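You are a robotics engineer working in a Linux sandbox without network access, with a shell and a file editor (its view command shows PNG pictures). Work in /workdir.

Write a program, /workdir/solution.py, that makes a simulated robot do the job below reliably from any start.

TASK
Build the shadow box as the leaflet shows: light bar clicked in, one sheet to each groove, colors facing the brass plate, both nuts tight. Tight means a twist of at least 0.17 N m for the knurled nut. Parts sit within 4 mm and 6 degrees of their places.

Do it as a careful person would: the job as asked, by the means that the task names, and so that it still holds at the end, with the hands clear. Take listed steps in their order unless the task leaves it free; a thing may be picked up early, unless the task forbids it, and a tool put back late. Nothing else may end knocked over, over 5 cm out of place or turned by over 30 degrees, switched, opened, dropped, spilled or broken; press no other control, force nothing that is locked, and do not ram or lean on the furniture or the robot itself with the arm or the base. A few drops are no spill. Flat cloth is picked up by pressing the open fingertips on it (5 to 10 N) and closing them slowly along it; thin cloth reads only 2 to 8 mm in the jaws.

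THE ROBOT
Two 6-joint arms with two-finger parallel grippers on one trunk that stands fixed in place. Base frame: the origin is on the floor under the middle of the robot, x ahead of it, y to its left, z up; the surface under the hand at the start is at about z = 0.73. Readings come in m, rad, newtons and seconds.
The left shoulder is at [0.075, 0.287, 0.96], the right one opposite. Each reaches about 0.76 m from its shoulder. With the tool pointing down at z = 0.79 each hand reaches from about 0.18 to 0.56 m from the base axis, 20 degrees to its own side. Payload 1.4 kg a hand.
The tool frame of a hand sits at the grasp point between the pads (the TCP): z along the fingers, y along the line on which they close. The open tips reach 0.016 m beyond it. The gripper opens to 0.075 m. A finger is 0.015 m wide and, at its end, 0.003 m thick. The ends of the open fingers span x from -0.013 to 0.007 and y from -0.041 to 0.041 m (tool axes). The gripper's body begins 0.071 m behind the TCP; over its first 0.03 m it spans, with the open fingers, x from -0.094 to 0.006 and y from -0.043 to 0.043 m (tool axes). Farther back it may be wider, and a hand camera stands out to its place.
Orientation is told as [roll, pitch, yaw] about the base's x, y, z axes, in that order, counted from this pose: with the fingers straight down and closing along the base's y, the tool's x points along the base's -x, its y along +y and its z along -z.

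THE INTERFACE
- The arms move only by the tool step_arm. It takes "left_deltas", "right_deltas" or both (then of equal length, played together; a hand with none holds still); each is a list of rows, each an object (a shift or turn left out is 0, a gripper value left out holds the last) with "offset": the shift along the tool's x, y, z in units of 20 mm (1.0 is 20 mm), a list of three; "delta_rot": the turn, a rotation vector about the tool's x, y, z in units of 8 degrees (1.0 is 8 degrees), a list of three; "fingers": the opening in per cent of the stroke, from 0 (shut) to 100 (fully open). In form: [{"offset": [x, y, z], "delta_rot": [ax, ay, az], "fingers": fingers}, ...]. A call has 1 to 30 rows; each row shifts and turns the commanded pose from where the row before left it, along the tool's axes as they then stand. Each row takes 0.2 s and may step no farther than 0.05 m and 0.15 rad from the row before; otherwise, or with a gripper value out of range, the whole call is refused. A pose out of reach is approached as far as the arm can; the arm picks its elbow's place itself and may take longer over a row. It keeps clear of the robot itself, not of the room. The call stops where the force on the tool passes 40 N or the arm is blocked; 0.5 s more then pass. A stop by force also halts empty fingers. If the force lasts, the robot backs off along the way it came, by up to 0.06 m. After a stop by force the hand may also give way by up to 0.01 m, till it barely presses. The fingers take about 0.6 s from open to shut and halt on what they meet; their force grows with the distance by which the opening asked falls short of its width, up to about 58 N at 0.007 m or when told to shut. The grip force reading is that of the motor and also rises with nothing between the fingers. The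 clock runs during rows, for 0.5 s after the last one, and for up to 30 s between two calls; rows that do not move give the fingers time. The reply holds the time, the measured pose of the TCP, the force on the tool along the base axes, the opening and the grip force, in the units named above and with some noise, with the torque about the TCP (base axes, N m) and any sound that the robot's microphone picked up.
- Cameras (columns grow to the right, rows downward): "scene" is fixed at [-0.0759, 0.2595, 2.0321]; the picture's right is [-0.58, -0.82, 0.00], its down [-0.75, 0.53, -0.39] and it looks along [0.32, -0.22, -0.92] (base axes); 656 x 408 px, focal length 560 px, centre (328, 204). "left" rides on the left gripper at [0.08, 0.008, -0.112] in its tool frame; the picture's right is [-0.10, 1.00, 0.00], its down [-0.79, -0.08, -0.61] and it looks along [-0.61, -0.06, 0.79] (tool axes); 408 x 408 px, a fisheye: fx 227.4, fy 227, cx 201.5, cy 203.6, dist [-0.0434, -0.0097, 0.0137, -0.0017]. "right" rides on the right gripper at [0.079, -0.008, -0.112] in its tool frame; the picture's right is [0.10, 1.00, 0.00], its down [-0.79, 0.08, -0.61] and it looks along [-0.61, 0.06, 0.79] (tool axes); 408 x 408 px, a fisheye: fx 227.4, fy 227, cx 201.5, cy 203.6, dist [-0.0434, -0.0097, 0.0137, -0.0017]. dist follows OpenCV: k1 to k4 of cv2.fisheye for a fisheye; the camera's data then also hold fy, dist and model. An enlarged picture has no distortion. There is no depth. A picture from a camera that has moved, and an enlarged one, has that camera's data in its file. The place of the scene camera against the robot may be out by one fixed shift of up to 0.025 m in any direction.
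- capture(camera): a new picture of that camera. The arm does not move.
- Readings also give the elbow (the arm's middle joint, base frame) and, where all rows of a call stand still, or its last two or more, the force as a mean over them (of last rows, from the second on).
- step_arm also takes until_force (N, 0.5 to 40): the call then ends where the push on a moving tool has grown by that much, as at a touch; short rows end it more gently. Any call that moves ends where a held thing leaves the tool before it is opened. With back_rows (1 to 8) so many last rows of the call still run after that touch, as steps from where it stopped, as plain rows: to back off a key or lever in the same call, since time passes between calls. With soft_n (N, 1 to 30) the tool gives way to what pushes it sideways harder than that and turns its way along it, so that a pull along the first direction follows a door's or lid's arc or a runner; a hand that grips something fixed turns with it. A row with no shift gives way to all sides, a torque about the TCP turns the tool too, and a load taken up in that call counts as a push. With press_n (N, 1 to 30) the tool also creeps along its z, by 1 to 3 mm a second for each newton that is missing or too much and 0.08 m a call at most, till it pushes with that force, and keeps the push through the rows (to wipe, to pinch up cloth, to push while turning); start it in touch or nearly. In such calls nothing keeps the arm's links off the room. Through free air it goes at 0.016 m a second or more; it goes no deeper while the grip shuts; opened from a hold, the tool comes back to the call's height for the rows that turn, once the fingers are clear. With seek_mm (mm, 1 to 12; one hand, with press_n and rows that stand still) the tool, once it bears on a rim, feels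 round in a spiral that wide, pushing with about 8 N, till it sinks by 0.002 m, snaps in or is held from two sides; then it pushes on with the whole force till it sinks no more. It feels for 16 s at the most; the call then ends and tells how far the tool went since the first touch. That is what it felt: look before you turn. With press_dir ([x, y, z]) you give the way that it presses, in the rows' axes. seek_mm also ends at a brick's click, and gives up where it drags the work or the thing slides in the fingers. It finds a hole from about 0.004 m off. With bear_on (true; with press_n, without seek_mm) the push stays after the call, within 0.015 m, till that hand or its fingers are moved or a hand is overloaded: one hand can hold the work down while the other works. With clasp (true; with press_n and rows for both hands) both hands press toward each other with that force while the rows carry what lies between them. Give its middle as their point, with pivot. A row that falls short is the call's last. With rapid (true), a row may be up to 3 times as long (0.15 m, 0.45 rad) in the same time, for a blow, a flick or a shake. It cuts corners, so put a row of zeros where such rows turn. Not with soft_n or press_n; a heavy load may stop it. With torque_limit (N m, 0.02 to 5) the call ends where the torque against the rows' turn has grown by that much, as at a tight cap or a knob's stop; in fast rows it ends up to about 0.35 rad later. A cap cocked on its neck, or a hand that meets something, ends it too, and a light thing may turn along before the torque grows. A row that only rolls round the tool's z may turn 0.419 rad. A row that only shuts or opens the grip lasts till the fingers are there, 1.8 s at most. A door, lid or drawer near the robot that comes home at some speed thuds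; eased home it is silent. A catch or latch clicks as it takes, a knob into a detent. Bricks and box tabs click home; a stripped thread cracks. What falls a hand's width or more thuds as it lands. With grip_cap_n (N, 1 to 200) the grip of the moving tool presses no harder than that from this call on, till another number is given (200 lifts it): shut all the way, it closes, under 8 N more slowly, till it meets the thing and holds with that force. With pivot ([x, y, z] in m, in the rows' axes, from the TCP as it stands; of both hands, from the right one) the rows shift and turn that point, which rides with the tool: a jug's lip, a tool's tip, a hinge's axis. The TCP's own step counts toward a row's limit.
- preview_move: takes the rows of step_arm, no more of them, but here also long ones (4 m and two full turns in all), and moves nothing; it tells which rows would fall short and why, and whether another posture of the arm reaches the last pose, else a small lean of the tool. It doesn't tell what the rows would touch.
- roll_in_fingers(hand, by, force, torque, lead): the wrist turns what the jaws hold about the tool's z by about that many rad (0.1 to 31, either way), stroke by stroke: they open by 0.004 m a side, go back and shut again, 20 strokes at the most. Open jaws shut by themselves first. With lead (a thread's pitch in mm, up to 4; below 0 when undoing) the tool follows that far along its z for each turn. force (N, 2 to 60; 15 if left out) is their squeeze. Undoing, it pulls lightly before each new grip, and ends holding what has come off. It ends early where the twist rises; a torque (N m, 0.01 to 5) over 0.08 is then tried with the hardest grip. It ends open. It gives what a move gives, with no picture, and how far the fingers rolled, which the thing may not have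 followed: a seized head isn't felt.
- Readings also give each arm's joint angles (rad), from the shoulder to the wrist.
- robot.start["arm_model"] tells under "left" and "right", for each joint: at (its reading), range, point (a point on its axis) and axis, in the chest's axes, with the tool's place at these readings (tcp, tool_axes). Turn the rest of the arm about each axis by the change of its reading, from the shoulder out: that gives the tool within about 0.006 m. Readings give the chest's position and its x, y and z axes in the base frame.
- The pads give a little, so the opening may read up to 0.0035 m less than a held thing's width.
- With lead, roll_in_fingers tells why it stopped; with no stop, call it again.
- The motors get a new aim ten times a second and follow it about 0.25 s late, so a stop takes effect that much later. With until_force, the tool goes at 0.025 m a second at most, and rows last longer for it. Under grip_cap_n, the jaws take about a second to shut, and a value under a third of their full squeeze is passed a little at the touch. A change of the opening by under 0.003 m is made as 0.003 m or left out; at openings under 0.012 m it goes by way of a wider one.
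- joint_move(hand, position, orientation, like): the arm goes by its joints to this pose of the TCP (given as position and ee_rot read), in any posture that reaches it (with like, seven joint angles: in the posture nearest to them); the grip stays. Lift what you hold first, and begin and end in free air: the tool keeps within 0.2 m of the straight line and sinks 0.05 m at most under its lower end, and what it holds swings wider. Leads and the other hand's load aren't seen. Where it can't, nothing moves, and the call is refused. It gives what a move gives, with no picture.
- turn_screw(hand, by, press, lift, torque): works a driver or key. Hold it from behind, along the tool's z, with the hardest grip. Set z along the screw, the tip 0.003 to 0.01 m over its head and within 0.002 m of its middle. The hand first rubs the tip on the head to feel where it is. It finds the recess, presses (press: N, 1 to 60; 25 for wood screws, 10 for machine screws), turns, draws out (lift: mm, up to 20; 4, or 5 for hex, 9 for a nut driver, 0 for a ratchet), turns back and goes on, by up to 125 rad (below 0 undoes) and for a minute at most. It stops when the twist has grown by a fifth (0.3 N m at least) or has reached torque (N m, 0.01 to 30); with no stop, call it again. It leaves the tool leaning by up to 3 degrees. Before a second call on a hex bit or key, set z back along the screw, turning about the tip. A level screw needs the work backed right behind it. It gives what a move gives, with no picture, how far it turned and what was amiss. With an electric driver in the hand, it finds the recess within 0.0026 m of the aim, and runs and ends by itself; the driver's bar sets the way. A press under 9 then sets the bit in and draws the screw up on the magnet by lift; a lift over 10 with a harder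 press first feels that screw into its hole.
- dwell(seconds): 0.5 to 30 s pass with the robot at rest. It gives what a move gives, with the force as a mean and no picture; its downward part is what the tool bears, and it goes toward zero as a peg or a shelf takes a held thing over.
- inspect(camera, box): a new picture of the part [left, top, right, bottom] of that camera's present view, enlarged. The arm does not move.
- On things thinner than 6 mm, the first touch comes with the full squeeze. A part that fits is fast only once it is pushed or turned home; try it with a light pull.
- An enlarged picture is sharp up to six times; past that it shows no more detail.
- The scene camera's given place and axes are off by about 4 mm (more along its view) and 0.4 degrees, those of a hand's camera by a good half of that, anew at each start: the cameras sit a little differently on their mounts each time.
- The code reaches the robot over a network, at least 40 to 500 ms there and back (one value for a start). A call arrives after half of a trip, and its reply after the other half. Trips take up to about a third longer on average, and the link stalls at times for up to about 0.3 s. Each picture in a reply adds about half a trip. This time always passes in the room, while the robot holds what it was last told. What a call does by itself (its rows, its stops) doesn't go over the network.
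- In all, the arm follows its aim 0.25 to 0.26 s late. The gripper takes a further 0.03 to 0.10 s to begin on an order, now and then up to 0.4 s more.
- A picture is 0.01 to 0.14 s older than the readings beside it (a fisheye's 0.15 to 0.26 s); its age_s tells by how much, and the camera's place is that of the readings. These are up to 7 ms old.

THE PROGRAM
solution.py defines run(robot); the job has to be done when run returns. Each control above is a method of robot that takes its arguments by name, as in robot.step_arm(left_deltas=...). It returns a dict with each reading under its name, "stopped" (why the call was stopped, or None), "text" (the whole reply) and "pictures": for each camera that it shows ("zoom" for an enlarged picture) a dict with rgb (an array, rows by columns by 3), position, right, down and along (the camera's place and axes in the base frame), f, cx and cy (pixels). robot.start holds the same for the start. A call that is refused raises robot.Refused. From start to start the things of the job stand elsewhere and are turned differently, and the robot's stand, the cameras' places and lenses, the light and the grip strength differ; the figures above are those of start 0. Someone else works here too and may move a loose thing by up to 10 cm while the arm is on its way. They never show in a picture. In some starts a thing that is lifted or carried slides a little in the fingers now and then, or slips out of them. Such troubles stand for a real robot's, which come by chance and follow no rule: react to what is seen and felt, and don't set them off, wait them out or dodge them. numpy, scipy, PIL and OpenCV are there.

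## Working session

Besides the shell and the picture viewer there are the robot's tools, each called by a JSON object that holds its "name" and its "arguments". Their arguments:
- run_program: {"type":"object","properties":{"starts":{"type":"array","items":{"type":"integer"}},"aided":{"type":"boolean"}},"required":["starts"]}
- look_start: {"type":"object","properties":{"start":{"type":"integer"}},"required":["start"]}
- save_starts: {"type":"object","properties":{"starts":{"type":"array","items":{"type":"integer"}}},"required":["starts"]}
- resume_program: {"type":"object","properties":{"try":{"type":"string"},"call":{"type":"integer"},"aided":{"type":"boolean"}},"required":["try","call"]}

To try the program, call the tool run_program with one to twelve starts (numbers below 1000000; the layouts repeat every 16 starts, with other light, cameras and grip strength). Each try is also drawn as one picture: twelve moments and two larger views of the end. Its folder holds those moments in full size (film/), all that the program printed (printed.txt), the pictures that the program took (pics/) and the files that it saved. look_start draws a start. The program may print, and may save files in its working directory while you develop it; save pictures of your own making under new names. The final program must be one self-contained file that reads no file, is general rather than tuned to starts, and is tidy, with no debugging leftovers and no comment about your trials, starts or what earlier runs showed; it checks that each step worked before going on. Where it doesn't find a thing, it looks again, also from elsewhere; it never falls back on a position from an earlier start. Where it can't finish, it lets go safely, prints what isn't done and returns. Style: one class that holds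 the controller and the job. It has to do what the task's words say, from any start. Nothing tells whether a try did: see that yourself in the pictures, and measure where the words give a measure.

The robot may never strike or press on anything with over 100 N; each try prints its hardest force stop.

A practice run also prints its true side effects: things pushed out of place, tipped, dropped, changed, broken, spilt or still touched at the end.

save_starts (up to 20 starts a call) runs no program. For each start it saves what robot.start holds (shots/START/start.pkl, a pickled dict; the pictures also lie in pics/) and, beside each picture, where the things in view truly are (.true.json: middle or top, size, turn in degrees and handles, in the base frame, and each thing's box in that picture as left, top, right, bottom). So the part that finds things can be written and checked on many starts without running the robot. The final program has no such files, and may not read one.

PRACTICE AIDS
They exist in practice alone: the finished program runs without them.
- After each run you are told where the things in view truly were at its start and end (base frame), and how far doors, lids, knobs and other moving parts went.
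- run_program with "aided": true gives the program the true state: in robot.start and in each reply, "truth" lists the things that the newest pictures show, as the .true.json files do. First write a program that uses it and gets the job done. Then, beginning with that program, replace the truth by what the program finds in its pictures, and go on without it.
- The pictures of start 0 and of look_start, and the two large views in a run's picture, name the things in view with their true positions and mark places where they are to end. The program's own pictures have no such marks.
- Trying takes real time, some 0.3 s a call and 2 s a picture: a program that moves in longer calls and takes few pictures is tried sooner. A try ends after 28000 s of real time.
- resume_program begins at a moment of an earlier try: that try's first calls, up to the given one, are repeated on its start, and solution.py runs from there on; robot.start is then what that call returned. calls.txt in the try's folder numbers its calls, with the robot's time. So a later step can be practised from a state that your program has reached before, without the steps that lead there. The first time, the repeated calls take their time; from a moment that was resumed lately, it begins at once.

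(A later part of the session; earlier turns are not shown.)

```bash
cd /workdir; cat src/c_vision.py src/d_filter.py
```

```text
# ---------------------------------------------------------------- pictures

def project(picture, points):
    """Pixels of points given in the camera's frame."""
    if "dist" in picture:
        radius = np.hypot(points[..., 0], points[..., 1]) + 1e-12
        angle = np.arctan2(radius, points[..., 2])
        scale = angle * np.polyval([*picture["dist"][::-1], 1], angle ** 2) / radius
    else:
        scale = 1 / np.maximum(points[..., 2], 1e-6)
    focal = picture["f"], picture.get("fy", picture["f"])
    return points[..., :2] * scale[..., None] * focal + (picture["cx"], picture["cy"])


def in_picture(picture, pixels, border=3):
    size = np.array(picture["rgb"].shape[1::-1])
    inside = ((pixels > border) & (pixels < size - border)).all(-1)
    if "dist" in picture:
        inside &= np.linalg.norm(pixels - size / 2, axis=-1) < 0.53 * size[0]
    return inside


def pick(image, pixels):
    grid = (pixels - 0.5).astype(np.float32)
    return cv2.remap(image, grid[..., 0], grid[..., 1], cv2.INTER_LINEAR,
                     borderMode=cv2.BORDER_REPLICATE)


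def screened(points, eye, planes):
    """Which points a convex piece hides from the eye."""
    start = points @ planes[:, :3].T + planes[:, 3] + 0.25 * MM
    slope = planes[:, :3] @ eye + planes[:, 3] + 0.25 * MM - start
    share = -start / np.where(abs(slope) < 1e-12, 1e-12, slope)
    enters = np.where(slope < 0, share, 0).max(1, initial=0)
    leaves = np.where(slope >= 0, share, 1).min(1, initial=1)
    return enters < leaves


def edge_profiles(picture, marks, reach):
    """Strength (0 to 1) and slope of colour steps across each mark, at half-pixel steps."""
    steps = np.arange(-2 * reach - 1, 2 * reach + 2) / 2
    across = marks.pixels[:, None] + steps[:, None] * marks.normals[:, None]
    along = marks.normals[:, None, ::-1] * (-1.5, 1.5)
    strips = [pick(picture["smooth"], across + k * along) for k in (-1, 0, 1)]
    strip = sum(strips) / 3
    change = strip[:, 2:] - strip[:, :-2]
    slope = np.linalg.norm(change, axis=2)
    askew = np.linalg.norm(strips[2] - strips[0], axis=2)[:, 1:-1] / 3
    contrast = (slope - askew - picture["grain"]) / (strip[:, 1:-1].mean(2) + 30)
    strength = np.clip(contrast / 0.07, 0, None)
    strength = strength / (1 + strength)
    strength[change.sum(2) * marks.tones[:, None] > 0] *= 0.3
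    peak = np.zeros_like(slope, bool)
    peak[:, 1:-1] = (slope[:, 1:-1] >= slope[:, 2:]) & (slope[:, 1:-1] > slope[:, :-2])
    return strength * peak * in_picture(picture, across[:, 1:-1], 1), slope


def nearest_edges(strength, slope, spread):
    """Distance to the likeliest edge across each mark, and that edge's strength."""
    steps = (np.arange(strength.shape[1]) - strength.shape[1] // 2) / 2
    best = (strength * np.exp(-0.5 * (steps / spread) ** 2)).argmax(1).clip(1, len(steps) - 2)
    rows = np.arange(len(best))
    before, middle, after = (slope[rows, best + k] for k in (-1, 0, 1))
    shift = (before - after) / np.minimum(2 * (before - 2 * middle + after), -1e-6)
    return steps[best] + shift.clip(-0.5, 0.5) / 2, strength[rows, best]


def likeliest_shift(strength, modes, rng):
    """Anneals a swarm over the uncertain directions; modes holds pixels per sigma."""
    sizes = np.sqrt((modes ** 2).mean(0))
    swarm = rng.normal(size=(1500, len(sizes))) * 1.3
    swarm[0] = 0
    middle, rows = strength.shape[1] // 2, np.arange(len(strength)) * strength.shape[1]
    blur = max(sizes[0] / 2.5, 1.2)
    while True:
        width = int(4 * blur) + 1
        field = strength.copy()
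        for k in range(1, width):
            fade = np.exp(-0.5 * (k / 2 / blur) ** 2)
            np.maximum(field[:, k:], strength[:, :-k] * fade, out=field[:, k:])
            np.maximum(field[:, :-k], strength[:, k:] * fade, out=field[:, :-k])
        cells = (swarm @ modes.T * 2 + middle + 0.5).astype(int).clip(0, 2 * middle)
        scores = field.ravel()[cells + rows].mean(1) - 0.002 * (swarm ** 2).sum(1)
        elite = swarm[np.argsort(-scores)[:100]]
        if blur < 0.8:
            return elite[0]
        swarm = np.repeat(elite, 12, axis=0)
        swarm += rng.normal(size=swarm.shape) * np.minimum(0.5 * blur / sizes, 0.6)
        swarm[:100] = elite
        blur /= 1.3


# ---------------------------------------------------------------- the job

# An arm's errors: joint zeros, sag per N m, its base, its camera's mount, and what is left.
ZERO, SAG, BASE, MOUNT, REST = (slice(6 * k, 6 * k + 6) for k in range(5))
REST_SPREAD = np.repeat([0.7 * MM, 0.2 * DEG], 3)
ARM_SPREAD = np.r_[np.array([1, 1, 1, 2.5, 2.5, 2.5]) * DEG,
                   np.array([0.01, 0.1, 0.15, 0.6, 0.6, 0.01]) * DEG,
                   np.repeat([5 * MM, 0.6 * DEG], 3), np.repeat([2 * MM, 0.25 * DEG], 3), REST_SPREAD]
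# What makes an arm lag its aim, in the order of lag_terms.
OFFSET, WEIGHT = slice(6, 12), slice(14, 15)
LAG_SPREAD = np.r_[np.full(6, 0.3), np.repeat([1.5 * MM, 0.25 * DEG], 3), 0.04, 0.04, 0.5]
LAG_DRIFT = np.r_[np.full(6, 0.02), np.repeat([0.5 * MM, 0.1 * DEG], 3), 0.005, 0.005, 0.02]
AIM_SCATTER = np.repeat([0.5 * MM, 0.13 * DEG], 3)


def spread(x=0.05, y=0.05, z=0.05, roll=0.02, pitch=0.02, yaw=0.02):
    """Standard deviations of a pose, from millimetres and degrees."""
    return np.array([x * MM, y * MM, z * MM, roll * DEG, pitch * DEG, yaw * DEG])


class Setback(Exception):
    """A step has not worked."""


class ShadowBoxJob:
    def __init__(self, robot):
        self.robot = robot
        self.rng = np.random.default_rng(0)
        self.parts = {}
        self.furniture = np.array([[(-1, -2, 0), (2, 2, TABLE)], [(-0.3, -0.41, 0.84), (0.16, 0.41, 0.893)]])
        self.arms = {hand: SimpleNamespace(index=30 * k, errors=np.zeros(30), joints=None)
                     for k, hand in enumerate(HANDS)}
        self.covariance = np.diag(np.tile(ARM_SPREAD, 2) ** 2)
        self.note(robot.start)
        self.lenses = {name: robot.start["pictures"].get(name) or robot.capture(camera=name)["pictures"][name]
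                       for name in (*HANDS, "scene")}
        self.put("scene", self.given_camera(self.lenses["scene"]), spread(14, 14, 14, 0.4, 0.4, 0.4))
        for hand, arm in self.arms.items():
            arm.mount = inverse(arm.read) @ self.given_camera(self.lenses[hand])
            arm.aim, arm.wish, arm.way = arm.read, arm.joints, np.zeros(6)
            arm.lag, arm.trust = np.r_[np.ones(6), np.zeros(9)], np.diag(LAG_SPREAD ** 2)

    # ------------------------------------------------------------ the model of the scene

    def note(self, reply):
        """Takes in the readings; the farther an arm has gone, the less its last sight holds."""
        self.reply = reply
        for hand, arm in self.arms.items():
            angles = Rotation.from_euler("xyz", reply[hand + "_ee_rot"]).as_matrix()
            arm.read = frame(reply[hand + "_position"], angles @ DOWN)
            arm.gap = reply[hand + "_finger_gap"]
            arm.force = np.array(reply[hand + "_force"])
            joints = solve(hand, arm.read)
            if arm.joints is not None:
                self.fade(arm, np.exp(-0.01 - np.linalg.norm(joints - arm.joints) / 0.8))
            arm.joints = joints

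    def fade(self, arm, kept):
        rest = np.arange(30)[REST] + arm.index
        arm.errors[REST] *= kept
        self.covariance[rest] *= kept
        self.covariance[:, rest] *= kept
        self.covariance[rest, rest] += REST_SPREAD ** 2 * (1 - kept ** 2)

    @staticmethod
    def given_camera(picture):
        axes = np.array([picture["right"], picture["down"], picture["along"]]).T
        return frame(picture["position"], Rotation.from_matrix(axes).as_matrix())

    def put(self, name, pose, doubt, parent=None, form=None):
        """Enters a part anew, at a pose in its parent's frame: a part, a hand or the room."""
        if name not in self.parts:
            self.parts[name] = SimpleNamespace(index=len(self.covariance), form=form)
            self.covariance = np.pad(self.covariance, (0, 6))
        part = self.parts[name]
        part.pose, part.parent = pose, parent
        own = np.arange(6) + part.index
        self.covariance[own] = self.covariance[:, own] = 0
        self.covariance[own, own] = doubt ** 2

    def loosen(self, name, doubt):
        own = np.arange(6) + self.parts[name].index
        self.covariance[own, own] += doubt ** 2

    def true_tool(self, hand, joints):
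        """Where the tool truly is at these readings, and how that follows from the errors."""
        arm, base = self.arms[hand], frame(shoulder(hand))
        torques = gravity_torques(*chain(hand, joints))
        points, axes, tool = chain(hand, joints + arm.errors[ZERO] + arm.errors[SAG] * torques)
        tool = base @ nudge(arm.errors[BASE]) @ inverse(base) @ tool @ nudge(arm.errors[REST])
        slopes = np.zeros((6, len(self.covariance)))
        own = slopes[:, arm.index:arm.index + 30]
        own[:, ZERO] = np.c_[np.cross(points, axes), axes].T
        own[:, SAG] = own[:, ZERO] * torques
        own[:, BASE], own[:, REST] = adjoint(base), adjoint(tool)
        return tool, slopes

    def locate(self, name):
        """Pose of a part or a tool in the room, with its slopes along the filter's state."""
        if name is None:
            return np.eye(4), np.zeros((6, len(self.covariance)))
        if name in self.arms:
            return self.true_tool(name, self.arms[name].joints)
        part = self.parts[name]
        pose, slopes = self.locate(part.parent)
        pose = pose @ part.pose
        slopes[:, part.index:part.index + 6] = adjoint(pose)
        return pose, slopes

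    def where(self, name):
        return self.locate(name)[0]

    def camera(self, hand):
        if hand == "scene":
            return self.locate(hand)
        arm = self.arms[hand]
        pose, slopes = self.locate(hand)
        pose = pose @ arm.mount @ nudge(arm.errors[MOUNT])
        slopes[:, arm.index:arm.index + 30][:, MOUNT] = adjoint(pose)
        return pose, slopes

    def state(self):
        return ({hand: arm.errors.copy() for hand, arm in self.arms.items()},
                {name: part.pose for name, part in self.parts.items()})

    def set_state(self, state, change):
        for hand, arm in self.arms.items():
            arm.errors = state[0][hand] + change[arm.index:arm.index + 30]
        for name, part in self.parts.items():
            part.pose = state[1][name] @ nudge(change[part.index:part.index + 6])

    # ------------------------------------------------------------ seeing

    def photo(self, hand, points=None, margin=8):
        """A picture from a hand, enlarged about these points if any are given."""
        if points is None:
            picture = self.robot.capture(camera=hand)["pictures"][hand]
        else:
            lens = self.lenses[hand]
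            pixels = project(lens, carry(inverse(self.camera(hand)[0]), points))
            size = np.array(lens["rgb"].shape[1::-1])
            pixels = pixels.clip(0.08 * size, 0.92 * size)
            middle = (pixels.min(0) + pixels.max(0)) / 2
            half = np.maximum(np.ptp(pixels, axis=0) / 2 + margin, 30)
            box = np.r_[middle - half, middle + half].clip(*np.outer((0.04, 0.96), np.tile(size, 2)))
            picture = self.robot.inspect(camera=hand, box=[int(v) for v in box])["pictures"]["zoom"]
        return self.develop(hand, picture)

    def develop(self, hand, picture):
        smooth = cv2.GaussianBlur(picture["rgb"].astype(np.float32), (0, 0), 0.6)
        grain = np.median(np.linalg.norm(smooth[:, 1:] - smooth[:, :-1], axis=2))
        return dict(picture, hand=hand, smooth=smooth, grain=0.5 * grain + 0.3)

    def in_sight(self, points, eye):
        """Which points no part and no hand hides."""
        seen = np.ones(len(points), bool)
        for name, form in self.things().items():
            back = inverse(self.where(name))
            own, own_eye = carry(back, points), carry(back, eye)
            for planes in form.planes:
                seen[seen] = ~screened(own[seen], own_eye, planes)
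        return seen

    def marks_on(self, picture, names):
        """Points along the parts' edges that the picture should show."""
        camera = self.camera(picture["hand"])[0]
        found = []
        for number, name in enumerate(names):
            pose, edges = self.where(name), self.things()[name].edges
            to_camera = inverse(camera) @ pose
            rays = unit(inverse(to_camera)[:3, 3] - edges[:, :3])
            facing = np.c_[(edges[:, 6:9] * rays).sum(1), (edges[:, 9:12] * rays).sum(1)]
            outline = facing.prod(1) < 0
            shown = outline | (facing.min(1) > 0) & (edges[:, 12] == 0)
            ends = project(picture, carry(to_camera, edges[:, :6].reshape(-1, 2, 3)))
            lengths = np.linalg.norm(ends[:, 1] - ends[:, 0], axis=1)
            counts = np.round(np.minimum(lengths / 5, 150) + 0.15).astype(int) * shown
            which = np.repeat(np.arange(len(edges)), counts)
            share = (np.arange(len(which)) - (np.cumsum(counts) - counts)[which] + 0.5) / counts[which]
            edges, course = edges[which], edges[which, 3:6] - edges[which, :3]
            own = edges[:, :3] + share[:, None] * course
            found.append(np.c_[carry(pose, own), own, unit(course), edges[:, 6:9] + edges[:, 9:12],
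                               edges[:, 13] * outline[which], np.full(len(own), number), which, share])
        table = np.vstack(found)
        ahead = carry(inverse(camera), table[:, :3])
        table = table[in_picture(picture, project(picture, ahead)) & (ahead[:, 2] > 0.01)]
        table = table[self.in_sight(table[:, :3], camera[:3, 3])]
        return SimpleNamespace(own=table[:, 3:6], course=table[:, 6:9], outward=table[:, 9:12],
                               tone=table[:, 12], part=table[:, 13].astype(int), names=names,
                               edge=table[:, 14].astype(int), share=table[:, 15])

    def lay(self, picture, marks):
        """Lays the marks over the picture; slopes tells how the state shifts them crosswise."""
        camera, camera_slopes = self.camera(picture["hand"])
        count = len(marks.own)
        marks.pixels, marks.normals = np.zeros((2, count, 2))
        marks.tones, marks.scales = np.zeros((2, count))
        marks.slopes = np.zeros((count, len(self.covariance)))
        for number, name in enumerate(marks.names):
            mine = marks.part == number
            pose, slopes = self.locate(name)
            points = carry(pose, marks.own[mine])
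            pixels = project(picture, carry(inverse(camera), points))
            flow = np.stack([project(picture, carry(inverse(camera), points + 1e-5 * axis)) - pixels
                             for axis in np.eye(3)], axis=2) / 1e-5
            normals = unit(np.einsum("nij,nj->ni", flow, marks.course[mine] @ pose[:3, :3].T))
            normals = normals[:, ::-1] * (-1, 1)
            pull = np.einsum("ni,nij->nj", normals, flow)
            outward = (pull * (marks.outward[mine] @ pose[:3, :3].T)).sum(1)
            marks.pixels[mine], marks.normals[mine] = pixels, normals
            marks.tones[mine] = marks.tone[mine] * np.sign(outward)
            marks.scales[mine] = np.linalg.norm(pull, axis=1)
            marks.slopes[mine] = np.c_[pull, np.cross(points, pull)] @ (slopes - camera_slopes)

    def match(self, picture, names):
        """Fits the named parts to a picture and returns the fit, without taking it over."""
        start, change = self.state(), np.zeros(len(self.covariance))
        values, vectors = np.linalg.eigh(self.covariance)
        root = vectors * np.sqrt(values.clip(0))
        fit = SimpleNamespace(start=start, change=change, covariance=self.covariance, quality=0.0,
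                              count=0, surprise=0.0)
        marks = self.marks_on(picture, names)
        if len(marks.own) < 12:
            return fit
        self.lay(picture, marks)
        modes = marks.slopes @ root
        reach = int(min(3 * np.sqrt((modes ** 2).sum(1).max()) + 4, 90))
        _, sizes, ways = np.linalg.svd(modes, full_matrices=False)
        ways = ways[sizes > 0.5 * np.sqrt(len(modes))][:8]
        white = np.zeros(len(root))
        if len(ways):
            few = slice(None, None, len(modes) // 500 + 1)
            strength = edge_profiles(picture, marks, reach)[0]
            white = likeliest_shift(strength[few], modes[few] @ ways.T, self.rng) @ ways
        for number, slack in enumerate((3.0, 2.0, 1.5, 1.0, 1.0)):
            self.set_state(start, root @ white)
            if number in (0, 2):
                marks = self.marks_on(picture, names)
            if len(marks.own) < 12:
                self.set_state(start, change)
                return fit
            self.lay(picture, marks)
            noise = np.hypot(0.35, 0.12 * MM * marks.scales)
            offsets, strength = nearest_edges(*edge_profiles(picture, marks, 7), 1.5 * slack * noise[:, None] / 0.5)
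            modes, step = marks.slopes @ root, np.zeros(len(root))
            for _ in range(3):
                misses = (offsets - modes @ step) / (slack * noise)
                weights = strength / (1 + misses ** 2 / 2) ** 2 / (2.5 * noise) ** 2
                information = np.eye(len(root)) + modes.T @ (modes * weights[:, None])
                step = np.linalg.solve(information, modes.T @ (weights * offsets) - white)
            white = white + step
        misses = (offsets - modes @ step) / noise
        marks.hits = np.minimum(2 * strength, 1) * np.exp(-misses ** 2 / 4.5)
        marks.offsets, marks.strength = offsets - modes @ step, strength
        marks.targets = marks.pixels + offsets[:, None] * marks.normals
        fit.change, fit.covariance = root @ white, root @ np.linalg.solve(information, root.T)
        fit.quality, fit.count, fit.surprise = marks.hits.mean(), len(misses), np.linalg.norm(white)
        fit.marks = marks
        self.set_state(start, change)
        return fit

    def adopt(self, fit):
        self.set_state(fit.start, fit.change)
        self.covariance = (fit.covariance + fit.covariance.T) / 2

    def see(self, picture, *names, least=0.4):
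        """Updates the model from a picture if the named parts are found in it."""
        fit = self.match(picture, names)
        if fit.quality >= least:
            self.adopt(fit)
        return fit.quality >= least

    def outline(self, *names):
        return np.vstack([carry(self.where(name), self.parts[name].form.corners) for name in names])

    def look(self, hand, *names, about=None, least=0.4):
        """Takes an enlarged picture of parts and tells if they were found in it."""
        picture = self.photo(hand, self.outline(*names) if about is None else about)
        return self.see(picture, *names, least=least)

    def sight_fingers(self, hand):
        """The fingertips show how the camera sits on its mount."""
        self.grip(hand, 0.03)
        self.look(hand, hand, about=carry(self.where(hand), [(0, -0.025, 0.016), (0, 0.025, -0.02)]),
                  least=0.6)
```

```bash
cd /workdir; cat src/e_motion.py src/f_plan.py src/g_hold.py
```

```text
    # ------------------------------------------------------------ moving

    def joints_for(self, hand, pose):
        """The readings at which the tool truly stands at this pose."""
        errors, base = self.arms[hand].errors, frame(shoulder(hand))
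        plain = base @ inverse(base @ nudge(errors[BASE])) @ pose @ inverse(nudge(errors[REST]))
        joints = solve(hand, plain) - errors[ZERO]
        return joints - errors[SAG] * gravity_torques(*chain(hand, joints))

    def rows_to(self, hand, aim):
        arm = self.arms[hand]
        step = twist_of(inverse(arm.aim) @ aim)
        count = int(max(np.linalg.norm(step[:3]) / 0.049, np.linalg.norm(step[3:]) / 0.148)) + 1
        arm.aim = aim
        return [{"offset": list(turn(-step[3:] * k / count) @ step[:3] / count / 0.02),
                 "delta_rot": list(step[3:] / count / (8 * DEG))} for k in range(count)]

    def play(self, hand, path, free=True, push=(0, 0, 0)):
        """Passes through joint readings, one a row, leading the soft joints by what they lag."""
        arm, rows = self.arms[hand], []
        start = arm.joints
        if free:
            arm.wish = start
        for count, joints in enumerate([*path, path[-1]]):
            arm.way, arm.wish = (arm.way + (joints - arm.wish) / 0.002).clip(-1, 1), joints
            strain = screws(hand, joints)[:3].T @ push / STIFFNESS * min((count + 1) / len(path), 1)
            aim = joints + lag_terms(hand, joints, arm.way) @ arm.lag + strain
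            rows += self.rows_to(hand, chain(hand, aim.clip(JOINT_LOW - 0.05, JOINT_HIGH - 0.005))[2])
        for k in range(0, len(rows), 30):
            self.note(self.robot.step_arm(**{hand + "_deltas": rows[k:k + 30]}))
            if self.reply["stopped"]:
                self.lose_aim(hand)
                raise Setback(f"the {hand} arm was stopped: {self.reply['stopped']}")
        if free:
            self.learn_lag(hand, np.linalg.norm(arm.joints - start))

    def lose_aim(self, hand):
        """The robot has set the arm's aim by itself, to about where the arm stands."""
        arm = self.arms[hand]
        arm.aim, arm.wish, arm.way = arm.read, arm.joints, np.zeros(6)
        self.unlearn(hand, OFFSET, 0.0, 2 * LAG_SPREAD[OFFSET])

    def unlearn(self, hand, terms, value, doubt):
        arm, terms = self.arms[hand], np.arange(len(LAG_SPREAD))[terms]
        arm.lag[terms] = value
        arm.trust[terms] = arm.trust[:, terms] = 0
        arm.trust[terms, terms] = doubt ** 2

    def learn_lag(self, hand, way_gone):
        """Each joint that has just slid shows how far it lags."""
        arm = self.arms[hand]
        slid = abs(arm.way) == 1
        terms = lag_terms(hand, arm.joints, arm.way)[slid]
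        surprise = (solve(hand, arm.aim) - arm.joints)[slid] - terms @ arm.lag
        scatter = terms[:, OFFSET] * AIM_SCATTER
        arm.trust += np.diag(LAG_DRIFT ** 2) * (0.2 + min(way_gone / 0.3, 2))
        expected = terms @ arm.trust @ terms.T + scatter @ scatter.T + np.eye(slid.sum()) * 0.0012 ** 2
        expected *= max(1, surprise @ np.linalg.solve(expected, surprise) / 15)
        gain = np.linalg.solve(expected, terms @ arm.trust).T
        arm.lag += gain @ surprise
        arm.trust -= gain @ terms @ arm.trust

    def glide(self, hand, *poses, pace=0.012, free=True, push=(0, 0, 0)):
        """Moves the tool along straight lines; in contact it goes on from where it was told to be."""
        arm, path = self.arms[hand], []
        last = self.true_tool(hand, arm.joints if free else arm.wish)[0]
        for pose in poses:
            step = twist_of(inverse(last) @ pose)
            length = max(np.linalg.norm(step[:3]), 0.25 * np.linalg.norm(step[3:]), 1e-6)
            shares = np.linspace(0, 1, int(length / pace) + 2)[1:]
            if free and pose is poses[-1]:
                easing = 1 - np.array([6, 3, 1.2, 0.3]) * MM / length
                shares = np.union1d(shares, easing[easing > 1 - shares[0]])
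            path += [self.joints_for(hand, between(last, pose, share)) for share in shares]
            last = pose
        self.play(hand, path, free, push)

    def swing(self, hand, *postures, pace=0.1):
        """Moves by the joints, starting and ending gently."""
        stops = np.array([self.arms[hand].joints, *postures])
        lengths = np.r_[0, np.cumsum(np.linalg.norm(np.diff(stops, axis=0), axis=1))]
        count = int(lengths[-1] / pace) + 3
        speeds = np.minimum(np.minimum(np.arange(count) + 1, count - np.arange(count)), 3)
        reached = np.cumsum(speeds) / speeds.sum() * lengths[-1]
        self.play(hand, np.array([np.interp(reached, lengths, q) for q in stops.T]).T)

    def grip(self, hand, gap, **options):
        rows = [{"fingers": float(np.clip(gap / 0.075 * 100, 0, 100))}]
        self.note(self.robot.step_arm(**{hand + "_deltas": rows}, **options))
        return self.arms[hand].gap

    # ------------------------------------------------------------ keeping clear

    def things(self):
        """The shapes of both hands and of all parts."""
        forms = {hand: hand_shape(round(arm.gap / MM)) for hand, arm in self.arms.items()}
        forms.update({name: part.form for name, part in self.parts.items() if part.form})
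        return forms

    def load(self, hand):
        return [name for name, part in self.parts.items() if part.parent == hand]

    def gauge(self, hand, gap=None, ignore=(), laden=True):
        """A function that tells how much room the arm has, beyond its doubt, at some readings."""
        other, load = OTHER[hand], self.load(hand)
        links = arm_points(other, self.arms[other].joints)
        fixed = np.vstack([self.furniture, np.stack([links - 0.05, links + 0.05], axis=1)])
        world = [(np.eye(4), fixed)]
        for name, form in self.things().items():
            if name not in (hand, *load, *ignore):
                world.append((inverse(self.where(name)), form.boxes + np.c_[both(0.02 * (name == other))].T))
        body = [hand_shape(round((self.arms[hand].gap if gap is None else gap) / MM)).skin]
        body += [carry(self.parts[name].pose, self.parts[name].form.skin) for name in load if laden]
        body = np.vstack(body)
        margins = np.r_[0.5 * MM + 0.04 * np.linalg.norm(body - TIP, axis=1), np.full(len(links), 0.045)]

        def clearance(joints):
            points = np.vstack([carry(self.true_tool(hand, joints)[0], body), arm_points(hand, joints)])
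            least = 0.03
            for back, boxes in world:
                own = carry(back, points)
                near = outside(own, boxes[:, 0].min(0), boxes[:, 1].max(0)) < margins + least
                if near.any():
                    gaps = outside(own[near, None], boxes[:, 0], boxes[:, 1]).min(1)
                    least = min(least, (gaps - margins[near]).min())
            return least
        return clearance

    def best_pose(self, hand, options, gap=None, ignore=()):
        """Of options (cost, poses to be reached), the number of the one with the most room."""
        clearance = self.gauge(hand, gap, ignore, laden=False)
        postures = [[self.joints_for(hand, pose) for pose in poses] for _, poses in options]
        costs = [cost + np.exp(-min(map(joint_room, joints)) / (4 * DEG))
                 for (cost, _), joints in zip(options, postures)]
        best, least = None, np.inf
        for number in np.argsort(costs):
            cost = costs[number]
            for joints in postures[number]:
                if cost < least:
                    cost += np.exp(-clearance(joints) / (2 * MM))
            if cost < least:
                best, least = number, cost
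        return best, least

    def route(self, hand, goal):
        """Postures that lead to the goal through free air, from a lazily checked road map."""
        start, clearance = self.arms[hand].joints, self.gauge(hand)
        ends = [(chain(hand, joints)[2], clearance(joints)) for joints in (start, goal)]

        def free(joints):
            tool = chain(hand, joints)[2]
            needs = [room + 0.15 * np.linalg.norm(tool[:3, 3] - pose[:3, 3]) for pose, room in ends]
            return clearance(joints) > min(12 * MM, *needs) - 1.5 * MM

        nodes = [start, goal]
        for count in (0, 30, 150):
            for share in self.rng.uniform(-0.3, 1.3, count).clip(0, 1):
                pose = chain(hand, start + share * (goal - start))[2]
                pose[:3, 3] += self.rng.normal((0, 0, 0.05), 0.04) * self.rng.uniform(0.3, 1.5)
                joints = solve(hand, pose).clip(JOINT_LOW + 0.05, JOINT_HIGH - 0.05)
                if free(joints):
                    nodes.append(joints)
            lengths = np.linalg.norm(np.array(nodes)[:, None] - nodes, axis=2) + 0.05
            checked = set()
            for _ in range(100):
                before = dijkstra(lengths, indices=1, return_predecessors=True)[1]
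                if before[0] < 0:
                    break
                way = [0]
                while way[-1] != 1:
                    way.append(before[way[-1]])
                for a, b in set(zip(way, way[1:])) - checked:
                    steps = np.linspace(nodes[a], nodes[b], int(lengths[a, b] / 0.035) + 2)
                    if not all(map(free, self.rng.permutation(steps))):
                        lengths[a, b] = lengths[b, a] = 0
                        break
                    checked.add((a, b))
                else:
                    return [nodes[k] for k in way[1:]]
        raise Setback(f"the {hand} arm finds no free way")

    def travel(self, hand, pose):
        goal = self.joints_for(hand, pose).clip(JOINT_LOW + 0.02, JOINT_HIGH - 0.02)
        if abs(goal - self.arms[hand].joints).max() > 0.03:
            self.swing(hand, *self.route(hand, goal))

    def park(self, hand):
        side = HANDS[hand]
        self.travel(hand, frame((0.21, 0.44 * side, 1.02), pointing(40 * DEG * side, 10 * DEG)))

    # ------------------------------------------------------------ taking hold

    def close_in(self, hand, name, grasp, gap):
        """Brings the open fingers round a part, and looks twice on the way."""
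        self.grip(hand, gap)
        self.travel(hand, lifted(self.where(name) @ grasp, 0.035))
        for height, doubt in ((0.022, spread(4, 4, yaw=2)), (0, spread(1, 1, yaw=0.5))):
            self.loosen(name, doubt)
            if not self.look(hand, name):
                raise Setback(f"the {name} is not where it was")
            self.glide(hand, lifted(self.where(name) @ grasp, height), pace=0.008)

    def attach(self, name, parent, doubt):
        self.put(name, inverse(self.where(parent)) @ self.where(name), doubt, parent)

    def relax(self, hand):
        """Takes the strain out of an arm that has been held back."""
        self.play(hand, [self.arms[hand].joints], free=False)

    def drag(self, hand, name, grasp, wall, poses):
        """Pinches a wall of a thing and slides the thing over the table through these poses."""
        self.close_in(hand, name, grasp, wall + 5.5 * MM)
        if abs(self.grip(hand, 0) - wall + MM) > 3 * MM:
            raise Setback(f"the fingers have missed the {name}")
        self.attach(name, hand, spread(1, 1, 1, 1, 1, 1))
        self.glide(hand, *[pose @ grasp for pose in poses], free=False)
        self.relax(hand)
        pose = self.where(name)
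        self.put(name, spot(*pose[:2, 3], TABLE, heading(pose)), spread(5, 5, yaw=4))
        self.grip(hand, wall + 5 * MM)
        self.glide(hand, lifted(self.where(hand), 0.03))
        self.look(hand, name)

    def choose_grasp(self, hand, name, grasps, gap, stations):
        """Of grasps (cost, pose on the part), the one that suits the part here and at its stations."""
        here = self.where(name)
        options = [(cost, [pose @ grasp for pose in (here, lifted(here, 0.035), *stations)])
                   for cost, grasp in grasps]
        number, cost = self.best_pose(hand, options, gap, ignore=[name])
        return grasps[number][1], cost

    def pick_up(self, hand, name, grasp, width, gap, rise=0.03):
        self.close_in(hand, name, grasp, gap)
        if abs(self.grip(hand, 0) - width + MM) > 2.2 * MM:
            raise Setback(f"the fingers have missed the {name}")
        pose = inverse(self.where(hand)) @ self.where(name)
        self.put(name, pose, spread(1.5, 1.5, 1.5, 1.5, 1.5, 1.5), hand)
        self.unlearn(hand, WEIGHT, 0.0, 1.0)
        self.glide(hand, lifted(self.where(hand), rise), free=False)

    def hold_at(self, hand, name, pose):
        """The tool's pose that puts the part in it at this pose."""
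        return pose @ inverse(self.parts[name].pose)

    def face_plinth(self):
        """Turns the plinth's brass plate to the robot, where both hands reach all of it."""
        middle = (self.where("paper tray")[:3, 3] + self.where("wood tray")[:3, 3]) / 2
        goal = spot(max(0.28, middle[0] - 0.11), middle[1], TABLE, -np.pi / 2)
        for _ in range(4):
            pose = self.where("plinth")
            angle = wrap(heading(goal) - heading(pose))
            if abs(angle) < 8 * DEG and np.linalg.norm((pose - goal)[:3, 3]) < 0.02:
                return
            plans = []
            for hand in HANDS:
                ways = []
                for side, x, share in product(both(1), (0.33, 0.36, 0.39), (1, 0.5)):
                    grasp = pinch((-20 * side, 50.8, 21.5), np.pi / 2 * (1 - side))
                    poses = [spot(x, goal[1, 3], TABLE, heading(pose) + share * angle * k)
                             for k in np.linspace(0, 1, 9)] + [goal] * (share == 1)
                    ways.append((1 - share + abs(x - pose[0, 3]), grasp, poses))
                options = [(cost, [lifted(p @ grasp, 0.01) for p in (lifted(pose, 0.025), pose, *poses)])
                           for cost, grasp, poses in ways]
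                number, cost = self.best_pose(hand, options, 0.028, ignore=["plinth"])
                plans.append((cost, hand, *ways[number][1:]))
            _, hand, grasp, poses = min(plans, key=lambda plan: plan[0])
            self.park(OTHER[hand])
            self.drag(hand, "plinth", grasp, 22.5 * MM, poses)
        raise Setback("the plinth would not turn")
```

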